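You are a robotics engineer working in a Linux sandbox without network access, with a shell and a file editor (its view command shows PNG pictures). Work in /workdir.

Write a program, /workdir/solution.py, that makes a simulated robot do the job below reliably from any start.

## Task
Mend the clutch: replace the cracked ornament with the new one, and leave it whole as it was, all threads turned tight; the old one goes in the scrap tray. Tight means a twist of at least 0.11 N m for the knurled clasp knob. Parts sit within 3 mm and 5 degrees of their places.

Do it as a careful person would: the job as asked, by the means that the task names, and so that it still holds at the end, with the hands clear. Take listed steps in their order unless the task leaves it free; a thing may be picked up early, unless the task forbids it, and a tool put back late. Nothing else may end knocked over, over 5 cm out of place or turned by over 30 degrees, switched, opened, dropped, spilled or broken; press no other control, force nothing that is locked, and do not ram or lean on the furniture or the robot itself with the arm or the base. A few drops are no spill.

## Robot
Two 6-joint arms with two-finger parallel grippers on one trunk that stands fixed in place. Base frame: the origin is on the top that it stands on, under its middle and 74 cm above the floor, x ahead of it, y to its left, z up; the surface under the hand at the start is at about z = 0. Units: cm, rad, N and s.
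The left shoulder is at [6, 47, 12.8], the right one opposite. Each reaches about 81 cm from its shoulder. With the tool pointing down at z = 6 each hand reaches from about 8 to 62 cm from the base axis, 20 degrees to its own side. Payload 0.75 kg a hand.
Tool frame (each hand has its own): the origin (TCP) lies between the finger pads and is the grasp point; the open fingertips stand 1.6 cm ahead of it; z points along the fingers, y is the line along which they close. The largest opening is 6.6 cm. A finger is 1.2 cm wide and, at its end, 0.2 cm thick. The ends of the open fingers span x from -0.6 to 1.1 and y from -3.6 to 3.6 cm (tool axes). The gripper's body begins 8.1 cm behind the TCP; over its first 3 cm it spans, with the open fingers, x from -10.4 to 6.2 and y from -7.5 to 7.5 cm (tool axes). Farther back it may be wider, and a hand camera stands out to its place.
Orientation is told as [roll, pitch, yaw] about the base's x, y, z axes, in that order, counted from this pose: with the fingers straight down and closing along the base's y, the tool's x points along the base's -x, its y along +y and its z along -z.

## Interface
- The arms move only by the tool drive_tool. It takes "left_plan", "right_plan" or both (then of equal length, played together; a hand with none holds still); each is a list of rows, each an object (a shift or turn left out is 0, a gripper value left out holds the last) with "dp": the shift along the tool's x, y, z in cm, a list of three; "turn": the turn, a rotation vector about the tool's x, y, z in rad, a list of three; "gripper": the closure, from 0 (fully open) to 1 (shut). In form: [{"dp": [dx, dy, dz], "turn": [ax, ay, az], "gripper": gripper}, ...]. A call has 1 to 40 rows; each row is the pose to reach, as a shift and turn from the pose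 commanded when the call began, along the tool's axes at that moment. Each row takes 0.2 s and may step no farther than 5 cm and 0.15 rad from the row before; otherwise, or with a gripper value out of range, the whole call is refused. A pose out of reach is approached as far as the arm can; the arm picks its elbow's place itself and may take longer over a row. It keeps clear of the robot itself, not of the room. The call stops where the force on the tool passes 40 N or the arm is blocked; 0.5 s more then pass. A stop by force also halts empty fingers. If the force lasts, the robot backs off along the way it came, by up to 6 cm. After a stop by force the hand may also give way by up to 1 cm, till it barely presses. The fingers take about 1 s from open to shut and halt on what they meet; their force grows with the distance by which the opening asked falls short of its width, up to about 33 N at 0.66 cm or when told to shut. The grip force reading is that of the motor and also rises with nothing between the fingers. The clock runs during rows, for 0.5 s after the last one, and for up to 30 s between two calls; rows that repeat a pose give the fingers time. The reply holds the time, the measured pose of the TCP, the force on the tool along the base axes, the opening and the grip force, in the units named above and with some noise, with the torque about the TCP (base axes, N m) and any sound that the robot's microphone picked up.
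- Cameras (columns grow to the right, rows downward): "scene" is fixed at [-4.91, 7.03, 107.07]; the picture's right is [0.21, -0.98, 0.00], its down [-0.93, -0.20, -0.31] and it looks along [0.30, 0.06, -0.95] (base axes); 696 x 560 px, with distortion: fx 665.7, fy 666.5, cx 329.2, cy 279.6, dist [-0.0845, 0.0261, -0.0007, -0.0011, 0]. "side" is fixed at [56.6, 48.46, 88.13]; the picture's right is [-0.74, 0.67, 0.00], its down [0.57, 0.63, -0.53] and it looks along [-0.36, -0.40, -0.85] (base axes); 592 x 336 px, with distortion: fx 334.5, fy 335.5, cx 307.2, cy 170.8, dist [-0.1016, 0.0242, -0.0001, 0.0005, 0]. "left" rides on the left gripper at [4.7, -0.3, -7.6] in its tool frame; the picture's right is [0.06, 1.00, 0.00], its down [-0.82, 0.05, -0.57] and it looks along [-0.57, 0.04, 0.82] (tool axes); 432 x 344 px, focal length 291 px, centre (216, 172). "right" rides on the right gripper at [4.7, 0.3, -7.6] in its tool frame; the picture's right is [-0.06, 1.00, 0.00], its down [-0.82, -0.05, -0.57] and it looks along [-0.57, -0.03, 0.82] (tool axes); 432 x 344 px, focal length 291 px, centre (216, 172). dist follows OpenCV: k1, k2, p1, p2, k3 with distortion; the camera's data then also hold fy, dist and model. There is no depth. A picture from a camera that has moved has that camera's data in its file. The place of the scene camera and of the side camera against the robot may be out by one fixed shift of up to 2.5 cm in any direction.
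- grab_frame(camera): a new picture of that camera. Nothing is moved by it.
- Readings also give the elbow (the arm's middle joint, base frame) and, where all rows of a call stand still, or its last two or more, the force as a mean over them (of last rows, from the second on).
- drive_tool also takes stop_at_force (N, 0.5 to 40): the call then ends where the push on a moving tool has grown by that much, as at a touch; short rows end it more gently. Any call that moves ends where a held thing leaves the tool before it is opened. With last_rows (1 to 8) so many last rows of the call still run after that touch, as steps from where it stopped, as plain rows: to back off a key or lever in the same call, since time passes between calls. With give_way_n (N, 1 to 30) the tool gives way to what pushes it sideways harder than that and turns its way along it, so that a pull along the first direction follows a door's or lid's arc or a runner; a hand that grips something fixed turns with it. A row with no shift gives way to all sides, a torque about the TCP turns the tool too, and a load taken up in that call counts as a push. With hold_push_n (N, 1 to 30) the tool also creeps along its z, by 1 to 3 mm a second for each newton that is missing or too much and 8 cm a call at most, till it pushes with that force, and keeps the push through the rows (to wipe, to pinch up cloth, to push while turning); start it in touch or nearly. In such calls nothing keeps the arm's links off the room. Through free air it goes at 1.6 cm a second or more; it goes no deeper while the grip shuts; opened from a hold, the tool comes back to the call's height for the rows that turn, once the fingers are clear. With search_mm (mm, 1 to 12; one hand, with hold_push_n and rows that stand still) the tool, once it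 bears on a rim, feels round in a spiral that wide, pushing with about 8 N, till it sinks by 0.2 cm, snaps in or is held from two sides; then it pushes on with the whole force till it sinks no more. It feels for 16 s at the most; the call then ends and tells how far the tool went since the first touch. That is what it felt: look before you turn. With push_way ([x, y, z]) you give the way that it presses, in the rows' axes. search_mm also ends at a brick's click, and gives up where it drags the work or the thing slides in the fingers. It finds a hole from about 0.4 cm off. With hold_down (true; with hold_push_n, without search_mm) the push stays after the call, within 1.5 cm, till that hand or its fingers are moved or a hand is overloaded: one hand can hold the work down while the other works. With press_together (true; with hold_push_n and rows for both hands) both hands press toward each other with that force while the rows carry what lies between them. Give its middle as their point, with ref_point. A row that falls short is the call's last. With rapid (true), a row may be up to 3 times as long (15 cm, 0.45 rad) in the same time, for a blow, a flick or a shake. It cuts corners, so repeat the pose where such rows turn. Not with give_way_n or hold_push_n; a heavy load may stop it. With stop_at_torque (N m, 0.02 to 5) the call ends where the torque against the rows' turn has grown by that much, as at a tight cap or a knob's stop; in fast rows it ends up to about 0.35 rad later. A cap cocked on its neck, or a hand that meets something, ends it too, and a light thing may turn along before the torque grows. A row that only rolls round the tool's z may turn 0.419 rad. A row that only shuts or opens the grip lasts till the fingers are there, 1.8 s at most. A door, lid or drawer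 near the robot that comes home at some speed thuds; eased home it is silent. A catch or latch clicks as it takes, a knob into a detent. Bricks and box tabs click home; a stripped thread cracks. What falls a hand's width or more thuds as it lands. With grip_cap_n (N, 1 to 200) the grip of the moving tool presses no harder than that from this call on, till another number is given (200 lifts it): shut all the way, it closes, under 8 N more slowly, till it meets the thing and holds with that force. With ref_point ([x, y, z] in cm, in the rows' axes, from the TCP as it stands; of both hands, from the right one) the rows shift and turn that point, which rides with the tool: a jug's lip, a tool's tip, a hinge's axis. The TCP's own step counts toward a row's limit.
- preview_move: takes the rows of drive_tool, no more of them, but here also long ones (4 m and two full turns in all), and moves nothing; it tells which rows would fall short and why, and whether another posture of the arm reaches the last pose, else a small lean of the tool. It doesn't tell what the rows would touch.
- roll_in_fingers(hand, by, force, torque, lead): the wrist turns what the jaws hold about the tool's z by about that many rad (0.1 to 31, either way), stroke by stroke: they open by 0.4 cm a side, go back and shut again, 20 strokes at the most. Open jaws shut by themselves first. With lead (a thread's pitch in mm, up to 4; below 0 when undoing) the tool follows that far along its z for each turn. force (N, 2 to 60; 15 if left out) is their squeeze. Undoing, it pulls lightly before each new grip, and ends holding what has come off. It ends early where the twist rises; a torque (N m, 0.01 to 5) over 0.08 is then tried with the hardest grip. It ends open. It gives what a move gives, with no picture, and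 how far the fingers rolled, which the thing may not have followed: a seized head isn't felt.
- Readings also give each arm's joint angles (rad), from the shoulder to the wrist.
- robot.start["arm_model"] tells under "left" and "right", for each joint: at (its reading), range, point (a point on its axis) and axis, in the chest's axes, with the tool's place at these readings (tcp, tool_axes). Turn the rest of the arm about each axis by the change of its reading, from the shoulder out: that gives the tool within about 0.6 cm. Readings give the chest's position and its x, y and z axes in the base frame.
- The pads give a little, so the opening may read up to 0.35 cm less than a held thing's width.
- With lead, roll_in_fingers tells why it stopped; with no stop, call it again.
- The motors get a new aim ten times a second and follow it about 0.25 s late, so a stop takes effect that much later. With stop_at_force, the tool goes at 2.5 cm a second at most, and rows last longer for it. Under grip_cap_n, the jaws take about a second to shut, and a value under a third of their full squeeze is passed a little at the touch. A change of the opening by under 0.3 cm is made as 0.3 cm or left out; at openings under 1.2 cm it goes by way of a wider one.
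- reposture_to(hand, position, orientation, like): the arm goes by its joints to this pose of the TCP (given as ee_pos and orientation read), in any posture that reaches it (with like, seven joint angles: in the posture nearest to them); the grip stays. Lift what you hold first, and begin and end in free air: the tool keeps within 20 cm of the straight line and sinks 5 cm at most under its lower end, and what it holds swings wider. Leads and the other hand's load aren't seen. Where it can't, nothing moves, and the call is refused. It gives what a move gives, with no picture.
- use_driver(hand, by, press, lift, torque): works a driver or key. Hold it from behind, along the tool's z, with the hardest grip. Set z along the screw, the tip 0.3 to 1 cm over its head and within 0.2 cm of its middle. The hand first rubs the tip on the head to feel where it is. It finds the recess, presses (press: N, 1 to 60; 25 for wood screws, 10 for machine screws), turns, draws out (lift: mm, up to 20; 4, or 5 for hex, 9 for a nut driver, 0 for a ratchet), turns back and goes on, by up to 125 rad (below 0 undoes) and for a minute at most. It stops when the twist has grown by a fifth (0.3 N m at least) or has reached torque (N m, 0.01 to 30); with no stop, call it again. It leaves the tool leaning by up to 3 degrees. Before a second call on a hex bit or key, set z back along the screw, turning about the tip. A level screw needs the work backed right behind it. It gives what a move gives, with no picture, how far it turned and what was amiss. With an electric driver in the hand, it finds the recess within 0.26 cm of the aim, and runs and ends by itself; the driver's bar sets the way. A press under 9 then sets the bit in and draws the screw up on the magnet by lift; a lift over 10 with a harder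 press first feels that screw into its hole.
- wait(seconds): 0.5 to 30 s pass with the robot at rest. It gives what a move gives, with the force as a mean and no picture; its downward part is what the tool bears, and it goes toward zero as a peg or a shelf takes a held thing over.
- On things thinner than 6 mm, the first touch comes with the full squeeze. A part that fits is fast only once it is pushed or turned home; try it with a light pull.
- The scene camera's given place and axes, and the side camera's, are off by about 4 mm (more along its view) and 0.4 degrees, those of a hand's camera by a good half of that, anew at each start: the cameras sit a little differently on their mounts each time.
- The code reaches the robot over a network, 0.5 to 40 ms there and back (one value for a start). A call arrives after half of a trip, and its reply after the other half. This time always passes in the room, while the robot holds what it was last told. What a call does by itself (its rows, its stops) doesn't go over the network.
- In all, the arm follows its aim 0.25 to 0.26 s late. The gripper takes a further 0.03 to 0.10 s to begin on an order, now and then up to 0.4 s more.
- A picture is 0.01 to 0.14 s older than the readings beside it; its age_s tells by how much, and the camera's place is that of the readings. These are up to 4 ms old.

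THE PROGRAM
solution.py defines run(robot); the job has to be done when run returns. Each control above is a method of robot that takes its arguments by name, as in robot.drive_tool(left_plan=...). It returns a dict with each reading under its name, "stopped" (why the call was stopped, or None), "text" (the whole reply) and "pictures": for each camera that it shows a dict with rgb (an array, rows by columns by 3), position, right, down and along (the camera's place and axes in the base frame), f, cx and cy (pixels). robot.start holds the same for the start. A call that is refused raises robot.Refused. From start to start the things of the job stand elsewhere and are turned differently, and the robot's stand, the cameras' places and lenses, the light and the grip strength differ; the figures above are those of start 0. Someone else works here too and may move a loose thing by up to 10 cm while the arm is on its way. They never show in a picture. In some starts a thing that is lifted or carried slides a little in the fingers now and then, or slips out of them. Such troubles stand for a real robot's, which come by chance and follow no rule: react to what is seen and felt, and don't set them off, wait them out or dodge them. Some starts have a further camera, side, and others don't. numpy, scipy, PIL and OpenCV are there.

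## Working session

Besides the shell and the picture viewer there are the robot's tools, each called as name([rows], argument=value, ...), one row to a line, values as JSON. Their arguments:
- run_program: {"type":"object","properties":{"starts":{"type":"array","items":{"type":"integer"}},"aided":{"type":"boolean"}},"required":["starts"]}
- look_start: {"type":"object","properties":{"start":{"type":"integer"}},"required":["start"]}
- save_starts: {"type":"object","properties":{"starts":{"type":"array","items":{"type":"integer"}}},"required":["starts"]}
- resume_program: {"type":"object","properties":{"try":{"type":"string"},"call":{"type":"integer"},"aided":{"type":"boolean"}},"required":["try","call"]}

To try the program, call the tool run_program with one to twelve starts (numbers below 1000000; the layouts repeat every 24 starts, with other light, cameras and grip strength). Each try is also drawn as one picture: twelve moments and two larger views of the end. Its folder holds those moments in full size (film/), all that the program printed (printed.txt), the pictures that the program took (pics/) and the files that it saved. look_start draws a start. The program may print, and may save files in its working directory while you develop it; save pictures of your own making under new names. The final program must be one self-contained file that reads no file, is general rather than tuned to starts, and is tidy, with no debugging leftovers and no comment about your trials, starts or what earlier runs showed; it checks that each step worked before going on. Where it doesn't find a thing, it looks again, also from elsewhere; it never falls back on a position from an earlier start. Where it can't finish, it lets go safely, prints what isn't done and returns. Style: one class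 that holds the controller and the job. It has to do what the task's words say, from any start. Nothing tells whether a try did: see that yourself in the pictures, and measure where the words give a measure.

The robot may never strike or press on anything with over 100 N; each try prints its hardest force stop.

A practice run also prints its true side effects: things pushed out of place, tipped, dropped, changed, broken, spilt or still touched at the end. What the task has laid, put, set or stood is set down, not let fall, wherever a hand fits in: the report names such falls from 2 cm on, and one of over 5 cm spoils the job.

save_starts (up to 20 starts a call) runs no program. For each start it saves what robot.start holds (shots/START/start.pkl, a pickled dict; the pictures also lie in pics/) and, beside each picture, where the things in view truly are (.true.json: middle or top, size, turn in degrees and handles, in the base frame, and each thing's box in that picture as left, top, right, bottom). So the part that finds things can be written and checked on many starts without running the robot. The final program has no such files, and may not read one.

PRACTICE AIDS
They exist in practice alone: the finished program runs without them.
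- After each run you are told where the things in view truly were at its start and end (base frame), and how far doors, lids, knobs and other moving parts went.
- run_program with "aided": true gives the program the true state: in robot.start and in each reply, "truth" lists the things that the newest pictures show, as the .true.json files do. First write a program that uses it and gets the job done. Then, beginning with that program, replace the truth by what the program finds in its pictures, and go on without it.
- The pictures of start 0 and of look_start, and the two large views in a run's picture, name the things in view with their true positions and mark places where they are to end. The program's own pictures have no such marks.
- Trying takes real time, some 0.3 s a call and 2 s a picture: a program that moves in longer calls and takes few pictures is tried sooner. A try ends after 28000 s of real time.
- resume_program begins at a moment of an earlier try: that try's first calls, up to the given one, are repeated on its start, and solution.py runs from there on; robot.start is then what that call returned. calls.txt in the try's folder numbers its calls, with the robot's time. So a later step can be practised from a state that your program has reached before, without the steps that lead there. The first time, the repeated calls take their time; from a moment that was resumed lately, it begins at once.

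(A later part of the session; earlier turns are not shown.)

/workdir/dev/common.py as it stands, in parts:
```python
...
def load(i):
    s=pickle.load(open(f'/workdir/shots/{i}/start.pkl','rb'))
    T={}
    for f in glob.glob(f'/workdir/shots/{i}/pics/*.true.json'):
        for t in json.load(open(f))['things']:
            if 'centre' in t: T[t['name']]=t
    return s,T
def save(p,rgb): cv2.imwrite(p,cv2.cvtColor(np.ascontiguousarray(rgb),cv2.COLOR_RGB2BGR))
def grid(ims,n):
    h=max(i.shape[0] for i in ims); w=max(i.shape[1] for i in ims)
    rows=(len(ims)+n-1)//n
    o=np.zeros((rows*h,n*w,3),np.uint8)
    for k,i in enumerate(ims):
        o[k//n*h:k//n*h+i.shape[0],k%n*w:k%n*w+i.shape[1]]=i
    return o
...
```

View /workdir/dev/g0.png

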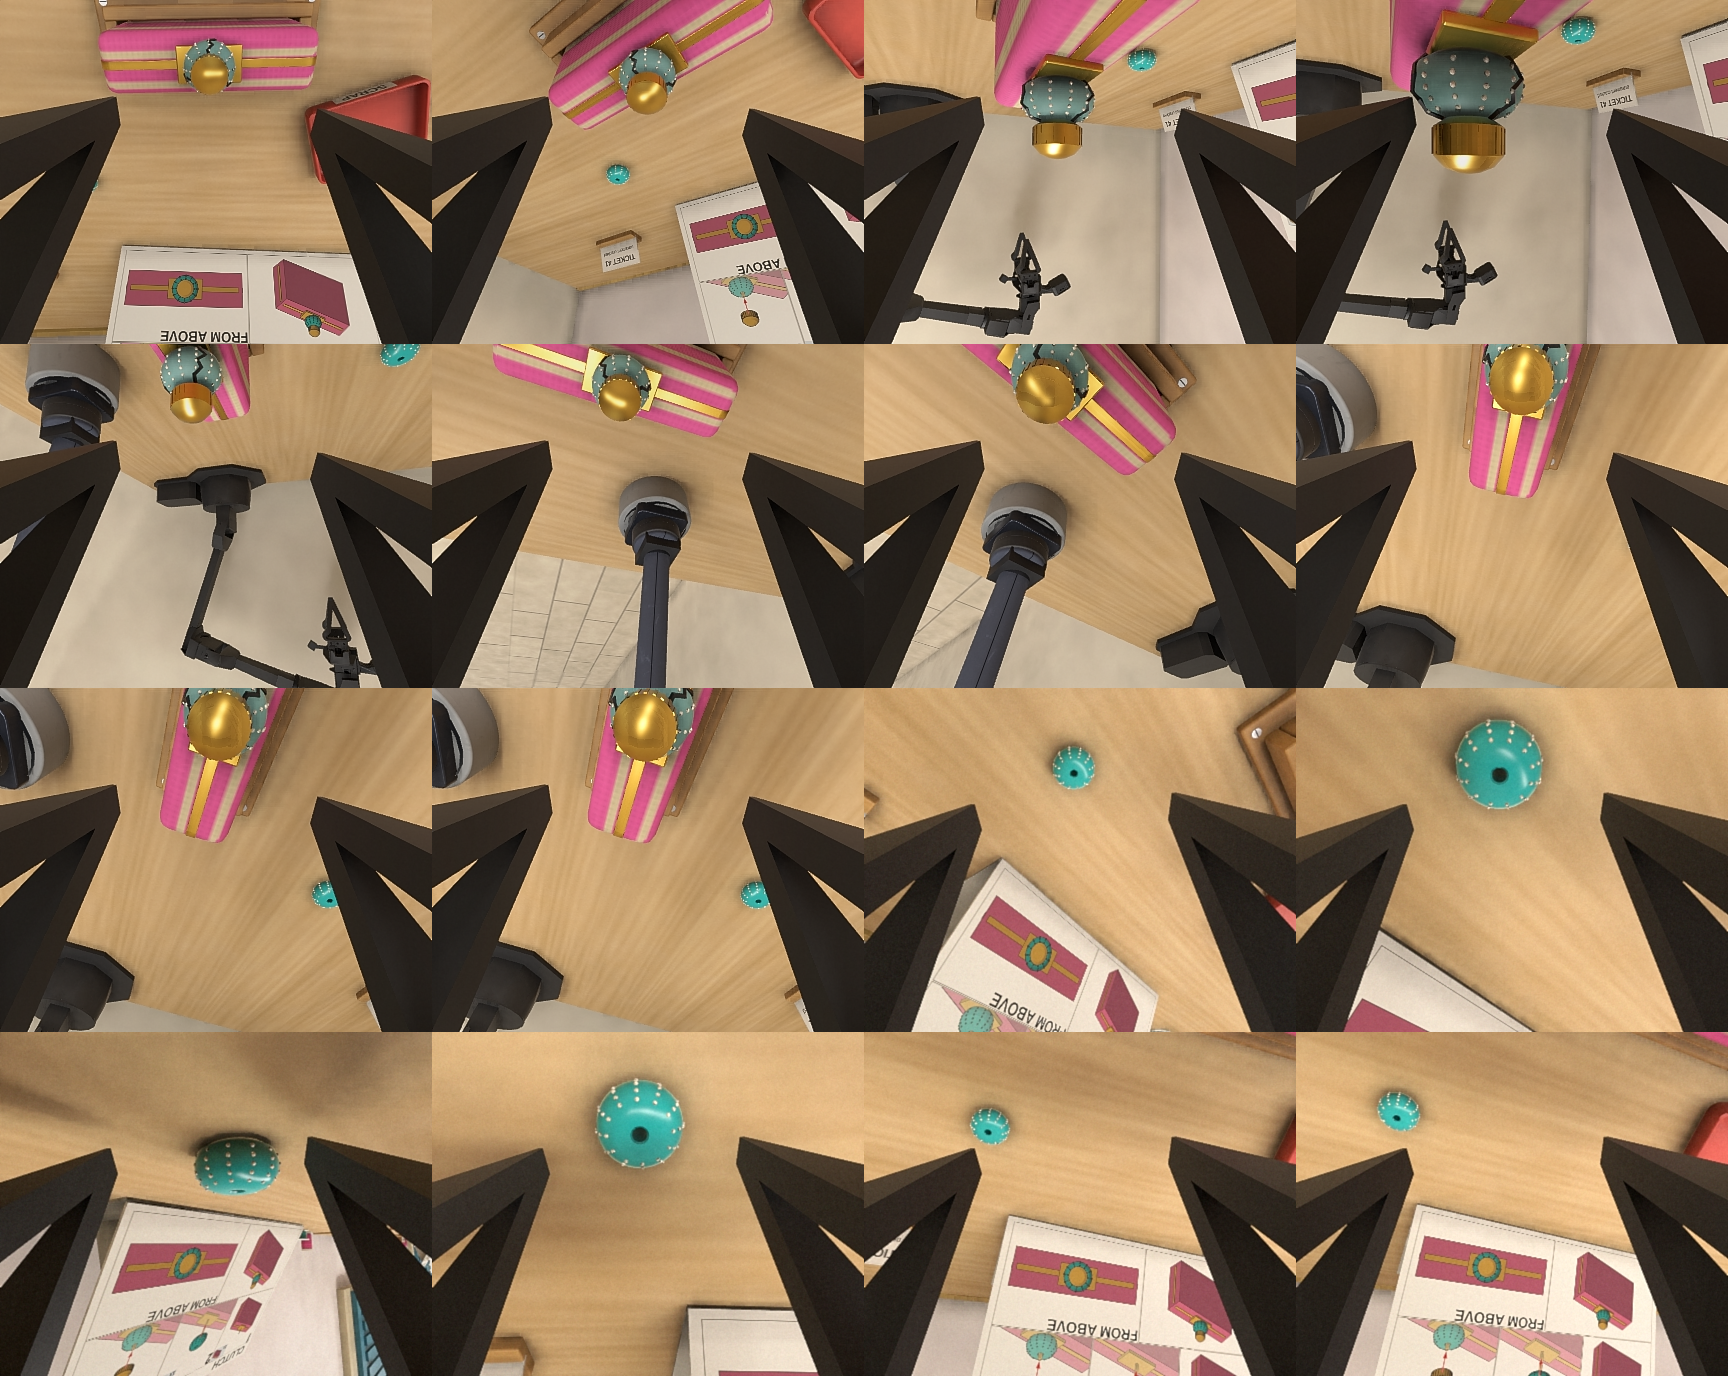

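```bash
cd /workdir/dev; cat hy.py; python3 hy.py 009 | tail -100; cat ../solution.py | tail -30
```

```text
from kin import *
import sys
out=pickle.load(open(glob.glob('/workdir/runs/'+sys.argv[1]+'*/out.pkl')[0],'rb')); m=load(0)[0]['arm_model']['left']; h='left'
np.set_printoptions(precision=2,suppress=True,linewidth=200,sign=' ')
for tag,cp,cR,r in out:
    q=r[h+'_joint angles']; p,R,A,P=fk(m,q); J=np.r_[np.cross(A,p-P).T,A.T]
    Rr=Rot.from_euler('xyz',r[h+'_orientation']).as_matrix()@R0
    e=np.r_[cp-r[h+'_ee_pos'],Rot.from_matrix(cR@Rr.T).as_rotvec()]
    tau=J.T@np.r_[np.array(r[h+'_contact_force'])/100,r[h+'_moment']]
    print(f'{tag:8s}',e[:3],'dq mrad',np.round(np.linalg.solve(J,e)*1000).astype(int),'tau',tau, np.delete(np.round(np.array(q)*1000).astype(int),2))
wait1    [-0.15  0.16  1.09] dq mrad [ -3 -34  23  12 -16  -1] tau [ 0.47  0.8   0.03  0.18 -0.53  0.04] [1154  632  792  -12 1744 1150]
         [-0.16  0.3   1.3 ] dq mrad [ -4 -40  24  12 -14  -6] tau [-0.41 -0.85 -3.21 -0.09 -2.73  0.1 ] [1121  572  871  -12 1728 1122]
arrive   [-0.26 -0.14  0.45] dq mrad [  1 -12   5  13  -9   5] tau [ 0.34  1.55  3.17  0.06  2.39 -0.09] [1150  613  803  -12 1742 1145]
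dither   [-0.16  0.09  0.54] dq mrad [ -3 -21  18  12 -13  -1] tau [ 0.23 -0.69 -1.    0.1  -0.65  0.02] [1154  621  792  -12 1744 1152]
wait1    [-0.16  0.09  0.55] dq mrad [ -3 -21  18  12 -12  -1] tau [-0.09 -0.42 -0.92 -0.   -0.72  0.01] [1154  621  794  -12 1744 1152]
         [-0.29 -0.2   0.39] dq mrad [  2 -11   6  12 -11   6] tau [ 0.41  1.58  3.06  0.1   2.49 -0.09] [1182  688  702  -12 1768 1176]
arrive   [-0.1   0.38  1.23] dq mrad [ -6 -45  38  12 -21  -7] tau [ 0.13 -0.71 -2.87  0.08 -2.65  0.08] [1157  644  777  -12 1751 1157]
dither   [-0.13  0.05  1.26] dq mrad [ -3 -33  14  12 -14  -1] tau [ 0.52  1.17  1.26  0.19  0.58 -0.03] [1154  632  799  -12 1744 1152]
wait1    [-0.14  0.06  1.22] dq mrad [ -2 -32  14  12 -13  -1] tau [ 0.45  1.45  1.39  0.16  0.55 -0.03] [1154  632  798  -12 1744 1152]
         [ 0.02  0.29  0.37] dq mrad [-12 -20   9  13  -5 -14] tau [ 0.14  0.06 -1.82  0.11 -1.17  0.08] [1133  -94 1820  -12 1431 1134]
arrive   [-0.04 -0.34  0.43] dq mrad [ -2   1 -15  12   3  -4] tau [-0.41  0.23  1.98 -0.24  1.2  -0.07] [1192   65 1634  -12 1456 1194]
wait0.5  [-0.06 -0.25  0.45] dq mrad [ -2  -2 -12  12   3  -4] tau [-0.45  0.69  2.41 -0.25  1.2  -0.08] [1192   68 1630  -12 1456 1194]
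wait1    [-0.06 -0.23  0.43] dq mrad [ -3  -3 -11  12   2  -4] tau [-0.15  0.72  2.18 -0.13  1.04 -0.08] [1192   68 1630  -12 1456 1194]
wait2    [-0.06 -0.21  0.41] dq mrad [ -3  -3 -10  12   2  -4] tau [-0.05  0.07  1.44 -0.07  0.89 -0.06] [1192   68 1628  -12 1457 1194]
wait4    [-0.07 -0.17  0.37] dq mrad [-3 -4 -7 12  1 -4] tau [-0.05  0.06  1.06 -0.11  0.66 -0.09] [1194   68 1627  -12 1457 1194]
wait8    [-0.06 -0.12  0.36] dq mrad [-4 -5 -6 14  1 -6] tau [ 0.11  0.02  0.67  0.07  0.4  -0.02] [1194   70 1625  -12 1457 1196]
z        [-0.03 -0.18  0.45] dq mrad [-4 -5 -9 13  1 -6] tau [-0.36  0.3   1.76 -0.22  0.99 -0.1 ] [1194   70 1621  -12 1464 1196]
z        [-0.05 -0.13  0.4 ] dq mrad [-4 -6 -6 12  1 -5] tau [-0.06  0.25  1.98 -0.06  1.2  -0.05] [1194   70 1613  -12 1471 1196]
z        [-0.07 -0.15  0.51] dq mrad [-4 -7 -9 13  2 -5] tau [-0.03  0.6   1.91 -0.03  0.94 -0.07] [1194   70 1609  -12 1477 1196]
z        [-0.03 -0.17  0.51] dq mrad [-4 -9 -7 12 -3 -5] tau [-0.09  0.32  1.4  -0.07  0.74 -0.05] [1194   70 1602  -12 1487 1196]
z        [-0.03 -0.21  0.66] dq mrad [ -4  -9 -11  13   0  -5] tau [ 0.09  0.59  1.67  0.1   0.77 -0.02] [1194   70 1600  -12 1491 1196]
z        [-0.01 -0.2   0.63] dq mrad [ -5  -9 -10  13  -1  -6] tau [-0.06  1.07  1.89 -0.01  0.65 -0.03] [1194   70 1593  -12 1497 1196]
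z        [-0.02 -0.15  0.42] dq mrad [-5 -9 -3 12 -6 -6] tau [ 0.14  0.04  0.4   0.08  0.33 -0.  ] [1194   70 1593  -12 1496 1196]
z        [-0.07 -0.11  0.22] dq mrad [-4 -7  1 13 -8 -5] tau [-0.29 -0.44  0.09 -0.17  0.38 -0.02] [1194   70 1593  -12 1494 1196]
z        [-0.12  0.03  0.11] dq mrad [-4 -7  5 12 -4 -5] tau [-0.2  -0.24 -0.66 -0.13 -0.28 -0.02] [1194   70 1595  -12 1484 1196]
z        [-0.1   0.01  0.12] dq mrad [-4 -7  5 13 -6 -6] tau [-0.02 -0.52 -1.19  0.03 -0.45  0.05] [1194   70 1604  -12 1475 1196]
z        [-0.1  -0.02  0.06] dq mrad [-4 -6  5 13 -7 -5] tau [ 0.2   0.03 -0.8   0.13 -0.49  0.01] [1194   70 1607  -12 1471 1196]
z        [-0.1   0.01 -0.02] dq mrad [-4 -4  6 12 -5 -5] tau [ 0.17 -0.92 -1.08  0.08 -0.18 -0.01] [1194   70 1613  -12 1464 1196]
z        [-0.11  0.06 -0.09] dq mrad [-4 -5  9 12 -7 -5] tau [-0.22 -0.49 -0.54 -0.1  -0.04  0.07] [1194   70 1616  -12 1459 1196]
z        [-0.08 -0.02 -0.08] dq mrad [-4 -3  7 13 -8 -6] tau [ 0.07 -0.63 -0.94  0.02 -0.22  0.02] [1194   70 1623  -12 1454 1196]
z        [-0.13  0.07 -0.19] dq mrad [-4 -3 10 13 -7 -6] tau [-0.06 -1.   -0.98 -0.02 -0.06  0.05] [1194   70 1625  -12 1447 1196]
z        [-0.12  0.05 -0.15] dq mrad [-3 -3  9 11 -7 -5] tau [ 0.16 -0.61 -0.71  0.12 -0.08  0.02] [1194   72 1632  -12 1440 1196]
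z        [-0.15  0.09 -0.15] dq mrad [-4 -4 10 13 -6 -6] tau [-0.15 -1.04 -1.   -0.1  -0.08  0.01] [1194   73 1637  -12 1433 1196]
z        [-0.13  0.08 -0.16] dq mrad [-3 -4 10 11 -7 -5] tau [ 0.15 -1.06 -0.87  0.05  0.03 -0.04] [1194   73 1642  -12 1428 1196]
z        [-0.12  0.02  0.09] dq mrad [-4 -6  4 13 -3 -6] tau [ 0.02 -0.38 -0.13  0.02  0.05  0.  ] [1194   73 1644  -12 1428 1196]
z        [-0.09 -0.05  0.29] dq mrad [-4 -7 -1 13 -1 -6] tau [-0.16 -0.26  0.15 -0.07  0.15  0.  ] [1194   73 1644  -12 1431 1196]
z        [-0.04 -0.17  0.41] dq mrad [-4 -7 -6 13 -2 -6] tau [ 0.67  0.39  1.56  0.39  0.8   0.02] [1194   73 1642  -12 1440 1196]
z        [-0.05 -0.19  0.49] dq mrad [-3 -7 -7 12 -1 -5] tau [-0.02  0.94  1.88  0.04  0.66  0.04] [1194   73 1637  -12 1447 1196]
z        [-0.04 -0.22  0.55] dq mrad [-4 -9 -7 13 -3 -6] tau [ 0.18  0.9   1.71  0.16  0.62  0.  ] [1194   75 1632  -12 1454 1196]
z        [-0.02 -0.23  0.69] dq mrad [ -4 -11 -10  13  -1  -6] tau [-0.2   0.81  1.52 -0.09  0.53 -0.01] [1194   75 1630  -12 1459 1196]
rad      [-0.03 -0.22  0.29] dq mrad [-4 -3 -6 12 -3 -5] tau [-0.05  0.46  2.08 -0.03  1.17  0.02] [1194   75 1616  -12 1464 1196]
rad      [-0.03 -0.26  0.26] dq mrad [-3 -1 -7 12 -4 -5] tau [-0.04  0.51  2.12 -0.02  1.13 -0.01] [1194   79 1609  -12 1464 1196]
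rad      [-0.05 -0.19  0.27] dq mrad [-4 -4 -4 12 -4 -5] tau [-0.18  0.18  1.93 -0.06  1.17  0.  ] [1194   89 1597  -12 1468 1194]
rad      [-0.06 -0.22  0.27] dq mrad [-3 -3 -5 12 -4 -4] tau [ 0.52  0.54  2.33  0.29  1.32 -0.01] [1194   94 1590  -12 1470 1194]
rad      [-0.03 -0.26  0.28] dq mrad [-3 -2 -8 12 -3 -5] tau [ 0.1   0.58  2.48  0.1   1.39  0.01] [1194   99 1585  -12 1470 1194]
rad      [-0.08 -0.15  0.3 ] dq mrad [-3 -6 -3 12 -4 -4] tau [ 0.17  0.29  2.03  0.09  1.21 -0.03] [1194  110 1573  -12 1471 1194]
rad      [-0.15  0.04  0.3 ] dq mrad [ -3 -12   6  12  -6  -5] tau [ 0.22  0.04 -0.46  0.1  -0.31 -0.02] [1194  110 1573  -12 1471 1194]
rad      [-0.17  0.13  0.43] dq mrad [ -4 -18   8  13  -6  -6] tau [ 0.01 -0.51 -1.93 -0.03 -0.99 -0.05] [1194  110 1576  -12 1471 1194]
rad      [-0.2   0.19  0.6 ] dq mrad [ -3 -25  13  12  -9  -5] tau [-0.07 -0.02 -2.2  -0.06 -1.5   0.01] [1194  108 1583  -12 1471 1194]
rad      [-0.19  0.2   0.63] dq mrad [ -3 -26  12  12  -8  -5] tau [ 0.3  -0.22 -2.01  0.15 -1.23 -0.01] [1194  103 1592  -12 1468 1196]
rad      [-0.22  0.19  0.67] dq mrad [ -3 -26  11  12  -7  -4] tau [-0.15 -0.15 -2.2  -0.1  -1.38  0.04] [1194   96 1600  -12 1466 1196]
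rad      [-0.16  0.13  0.55] dq mrad [ -4 -21   8  13  -7  -6] tau [-0.01  0.23 -2.01 -0.01 -1.47  0.02] [1194   86 1611  -12 1466 1196]
rad      [-0.17  0.13  0.53] dq mrad [ -4 -21   9  13  -7  -5] tau [ 0.07 -0.09 -1.96  0.05 -1.25  0.06] [1194   80 1618  -12 1464 1196]
rad      [-0.17  0.1   0.58] dq mrad [ -3 -22   8  12  -8  -5] tau [ 0.15  0.03 -2.01  0.08 -1.34  0.02] [1194   73 1628  -12 1461 1196]
rad      [-0.16  0.11  0.58] dq mrad [ -4 -22   8  14  -7  -6] tau [-0.03  0.06 -2.07 -0.02 -1.42  0.04] [1194   66 1637  -12 1459 1196]
rad      [-0.18  0.13  0.59] dq mrad [ -4 -22   7  13  -5  -6] tau [ 0.25  0.1  -1.82  0.14 -1.25 -0.  ] [1194   61 1644  -12 1456 1196]
rad      [-0.17  0.16  0.53] dq mrad [ -4 -22   9  13  -7  -6] tau [ 0.39  0.15 -1.8   0.23 -1.29  0.02] [1194   54 1651  -12 1456 1196]
rad      [-0.16  0.16  0.58] dq mrad [ -5 -22   8  13  -5  -7] tau [ 0.14 -0.02 -2.2   0.05 -1.44  0.01] [1194   47 1660  -12 1454 1196]
rad      [-0.09 -0.03  0.58] dq mrad [ -4 -15  -1  13  -4  -6] tau [ 0.16  0.85  0.76  0.09  0.    0.03] [1194   47 1660  -12 1454 1196]
rad      [-0.03 -0.21  0.56] dq mrad [-4 -9 -8 13 -3 -6] tau [ 0.09  0.86  1.89  0.09  0.82 -0.  ] [1194   47 1660  -12 1454 1196]
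rad      [-0.01 -0.25  0.33] dq mrad [-4 -2 -9 12 -2 -5] tau [ 0.04  0.72  2.17  0.05  1.03  0.  ] [1194   47 1651  -12 1454 1196]
rad      [-0.06 -0.2   0.28] dq mrad [-3 -4 -5 12 -4 -5] tau [ 0.02  0.2   1.7   0.01  0.99  0.  ] [1194   56 1641  -12 1457 1196]
rad      [-0.04 -0.24  0.26] dq mrad [-3 -2 -6 12 -4 -5] tau [-0.01  0.08  1.94  0.04  1.22  0.04] [1194   59 1634  -12 1461 1196]
rad      [-0.03 -0.3   0.33] dq mrad [-3 -2 -9 13 -3 -5] tau [ 0.16  0.19  1.8   0.08  1.17 -0.07] [1194   66 1627  -12 1461 1196]
tan      [ 0.15 -0.22  0.33] dq mrad [ -8  -2  -8  13  -4 -10] tau [ 0.04  0.47  1.42  0.08  0.77  0.05] [1194   68 1627  -12 1461 1196]
tan      [ 0.11 -0.21  0.33] dq mrad [-8 -3 -8 13 -4 -9] tau [ 0.02  0.51  1.95  0.13  1.09  0.11] [1187   66 1627  -12 1461 1189]
tan      [ 0.17 -0.14  0.34] dq mrad [-10  -4  -6  13  -4 -11] tau [ 0.33  0.26  2.18  0.26  1.36  0.07] [1183   70 1625  -12 1461 1185]
tan      [ 0.14 -0.14  0.33] dq mrad [ -9  -4  -6  13  -4 -11] tau [-0.09  0.11  1.6   0.03  1.07  0.1 ] [1178   70 1625  -12 1461 1178]
tan      [ 0.1  -0.13  0.27] dq mrad [-8 -4 -4 13 -4 -9] tau [-0.06  0.27  1.73  0.04  0.97  0.08] [1173   70 1623  -12 1463 1173]
tan      [ 0.07 -0.13  0.27] dq mrad [-7 -4 -4 13 -4 -9] tau [-0.    0.45  2.18  0.07  1.2   0.08] [1166   70 1621  -12 1463 1166]
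tan      [-0.12 -0.2   0.26] dq mrad [-2 -4 -3 13 -4 -3] tau [ 0.22  0.29  1.31  0.12  0.75 -0.03] [1166   70 1621  -12 1463 1166]
tan      [-0.32 -0.25  0.26] dq mrad [ 4 -5 -2 13 -4  2] tau [-0.11 -0.03  0.48 -0.1   0.42 -0.09] [1166   70 1621  -12 1463 1166]
tan      [-0.37 -0.25  0.25] dq mrad [ 5 -6 -1 13 -5  1] tau [ 0.05 -0.01  0.58 -0.    0.32 -0.07] [1169   70 1620  -12 1463 1173]
tan      [-0.29 -0.22  0.25] dq mrad [ 3 -6 -1 13 -5 -1] tau [-0.27  0.4   1.69 -0.2   0.88 -0.07] [1176   72 1620  -12 1463 1180]
tan      [-0.27 -0.19  0.26] dq mrad [ 2 -7  0 13 -5 -2] tau [ 0.13  0.31  0.77 -0.    0.34 -0.1 ] [1183   72 1620  -12 1463 1185]
tan      [-0.28 -0.2   0.24] dq mrad [ 2 -6  0 13 -6 -1] tau [-0.12  0.06  0.54 -0.08  0.27 -0.08] [1189   72 1620  -12 1463 1190]
tan      [-0.28 -0.15  0.23] dq mrad [ 2 -8  2 12 -6 -2] tau [ 0.03  0.32  1.08 -0.02  0.53 -0.04] [1194   72 1620  -12 1463 1196]
tan      [-0.34 -0.18  0.24] dq mrad [ 4 -8  2 12 -6  0] tau [-0.33  0.52  1.24 -0.19  0.51 -0.08] [1197   72 1618  -12 1463 1201]
tan      [-0.29 -0.14  0.26] dq mrad [ 1 -8  1 14 -5 -3] tau [-0.26  0.17  1.14 -0.1   0.62 -0.07] [1204   72 1618  -12 1463 1206]
tan      [-0.27 -0.16  0.23] dq mrad [ 1 -7  1 14 -6 -3] tau [-0.43  0.06  0.45 -0.24  0.31 -0.09] [1210   72 1618  -12 1463 1213]
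tan      [-0.26 -0.13  0.25] dq mrad [ 0 -8  1 14 -5 -3] tau [-0.15 -0.1  -0.37 -0.13 -0.28 -0.07] [1216   72 1618  -12 1463 1218]
tan      [-0.27 -0.15  0.26] dq mrad [ 1 -8  1 14 -5 -3] tau [-0.4  -0.22 -0.31 -0.28  0.01 -0.08] [1222   73 1618  -12 1463 1223]
tan      [-0.08 -0.08  0.26] dq mrad [-5 -7  0 14 -5 -8] tau [ 0.29 -0.22  0.31  0.16  0.27 -0.01] [1222   73 1618  -12 1463 1223]
tan      [ 0.1  -0.01  0.26] dq mrad [-10  -8   1  14  -5 -13] tau [ 0.05 -0.22  0.17  0.06  0.31  0.07] [1220   72 1618  -12 1463 1222]
tan      [ 0.13  0.01  0.26] dq mrad [-11  -8   1  14  -5 -12] tau [ 0.24  0.03 -0.1   0.2   0.01  0.08] [1216   72 1618  -12 1463 1216]
tan      [ 0.17  0.02  0.27] dq mrad [-12  -8   0  14  -5 -13] tau [-0.1  -0.01 -0.02  0.02  0.08  0.11] [1211   72 1618  -12 1463 1213]
tan      [ 0.09 -0.    0.28] dq mrad [-10  -8   0  14  -4 -11] tau [ 0.23  0.07  0.47  0.18  0.23  0.07] [1204   72 1618  -12 1463 1206]
tan      [ 0.11 -0.01  0.24] dq mrad [-10  -7   1  14  -5 -12] tau [ 0.29 -0.3  -0.11  0.2   0.18  0.06] [1199   72 1618  -12 1463 1199]
         [-0.08 -0.43  0.4 ] dq mrad [ -1   0 -14  13  -2  -3] tau [ 0.3   0.26  2.08  0.1   1.41 -0.07] [1234  119 1595  -12 1443 1234]
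arrive   [-0.05  0.23  0.68] dq mrad [ -8 -21   3  13   2 -12] tau [ 0.15  0.18 -1.89  0.19 -1.53  0.11] [1199   86 1614  -12 1457 1201]
dither   [-0.09  0.    0.62] dq mrad [ -5 -18   2  14  -5  -7] tau [ 0.47  0.2  -0.37  0.3  -0.36  0.01] [1196   82 1618  -12 1463 1196]
wait1    [-0.09  0.    0.61] dq mrad [ -5 -17   0  13  -3  -6] tau [ 0.28  0.31 -0.48  0.19 -0.5   0.06] [1196   82 1618  -12 1463 1196]
         [-0.01  0.32  0.55] dq mrad [-10 -20   6  13   1 -14] tau [ 0.03  0.19 -1.82  0.06 -1.45  0.1 ] [1154   35 1641  -12 1478 1157]
arrive   [-0.13 -0.46  0.38] dq mrad [  2   0 -14  12  -3   0] tau [ 0.1   0.77  2.3  -0.06  1.3  -0.15] [1189   65 1634  -12 1461 1189]
dither   [-0.03 -0.17  0.29] dq mrad [-4 -4 -5 12 -3 -7] tau [-0.39  0.15  1.15 -0.17  0.66  0.03] [1196   70 1623  -12 1461 1197]
wait1    [-0.04 -0.16  0.28] dq mrad [-4 -4 -4 12 -3 -7] tau [ 0.15  0.67  1.53  0.08  0.66  0.  ] [1196   70 1623  -12 1461 1197]
         [-0.12 -0.48  0.17] dq mrad [ 0  3 -9 13 -9 -1] tau [ 0.04  0.66  1.99 -0.03  1.12 -0.08] [1232  117 1590  -12 1450 1232]
arrive   [ 0.    0.32  0.55] dq mrad [-10 -22  10  13  -3 -15] tau [ 0.03  0.06 -1.67  0.09 -1.29  0.06] [1201   87 1609  -12 1461 1204]
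dither   [-0.13 -0.14  0.77] dq mrad [ -3 -17  -5  14  -3  -7] tau [ 0.17  0.89  0.17  0.15 -0.51  0.01] [1192   82 1625  -12 1461 1196]
wait1    [-0.13 -0.14  0.75] dq mrad [ -2 -16  -5  12  -2  -6] tau [-0.1   0.64 -0.14 -0.04 -0.43 -0.  ] [1192   82 1623  -12 1461 1196]
        R=ori(az,tilt); ray=np.array([-.57,0,.82])+(v-172)/291*np.array([-.82,0,-.57]); ray/=np.linalg.norm(ray)
        p=np.array(X)-R@(np.array([4.7,0,-7.6])+dist*ray)
        s.go2(h,p,R,n=n,step=4); s.grab(h)
def ori(az,tilt): return Rot.from_euler('yz',[-tilt,az]).as_matrix()@R0
def run(robot):
    b=B(robot); h='left'
    cp,cR=b.pose(h); out=[]
    def to(p,R=R0,tag='',hold=0,step=3):
        nonlocal cp,cR
        d=cR.T@(np.array(p)-cp); w=Rot.from_matrix(cR.T@R).as_rotvec()
        n=int(max(1,np.ceil(np.linalg.norm(d)/step),np.ceil(np.linalg.norm(w)/0.13)))
        b.drive(h,[{'dp':(d*min(i,n)/n).tolist(),'turn':(w*min(i,n)/n).tolist()} for i in range(1,n+1+hold)])
        cp,cR=np.array(p,float),R; note(tag)
    def note(tag): out.append((tag,cp.copy(),cR.copy(),dict(b.last)))
    def wait(t): b.rec('wait',robot.wait(seconds=t)); note('wait%g'%t)
    note('start')
    for c in (np.array([27,0,19.]),np.array([20,12,19.])):
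        to(c+[0,6,0]); to(c,tag='arrive')
        for t in (0.5,1,2,4,8): wait(t)
        e=c-[6,47,19]; e/=np.linalg.norm(e); tn=np.array([-e[1],e[0],0])
        for nm,d in (('z',np.array([0,0,1.])),('rad',e),('tan',tn)):
            for s in list(np.arange(1,7))+list(np.arange(5,-7,-1))+list(np.arange(-5,1)):
                to(c+d*s*0.2,tag=nm)
        for k in range(3):
            to(c+[1,2,1] if k%2 else c-[1,2,1]); to(c,tag='arrive')
            d=cR.T@(np.array([0,0,1.])+0.2*e+0.6*tn); rows=[]
            for i,a in enumerate(np.linspace(1.0,0.1,10)): rows+=[{'dp':(d*a*(-1)**i).tolist()}]*(1+k%2)
            b.drive(h,rows+[{}]); note('dither')
            wait(1)
    pickle.dump(out,open('out.pkl','wb'))
```

```bash
cd /workdir/dev; python3 -c "
from common import *
ims=[]
for i in (0,1,5,11):
    s,T=load(i); 
    for h in ('left','right'):
        im=s['pictures'][h]['rgb']; im=(255*(im/255.)**0.6).astype(np.uint8)
        ims.append(cv2.resize(im[70:220,40:400],None,fx=2.4,fy=2.4,interpolation=cv2.INTER_CUBIC))
save('g0.png',grid(ims,2))
print({(load(i)[0]['left_opening'],load(i)[0]['right_opening']) for i in range(40)})
ims=[]
for i in (2,9,16,7,15,17):
    s,T=load(i); ims.append(s['pictures']['scene']['rgb'])
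save('g1.png',grid(ims,3))
"
```

```text
{(6.6, 6.6), (6.59, 6.59), (6.61, 6.61)}
```

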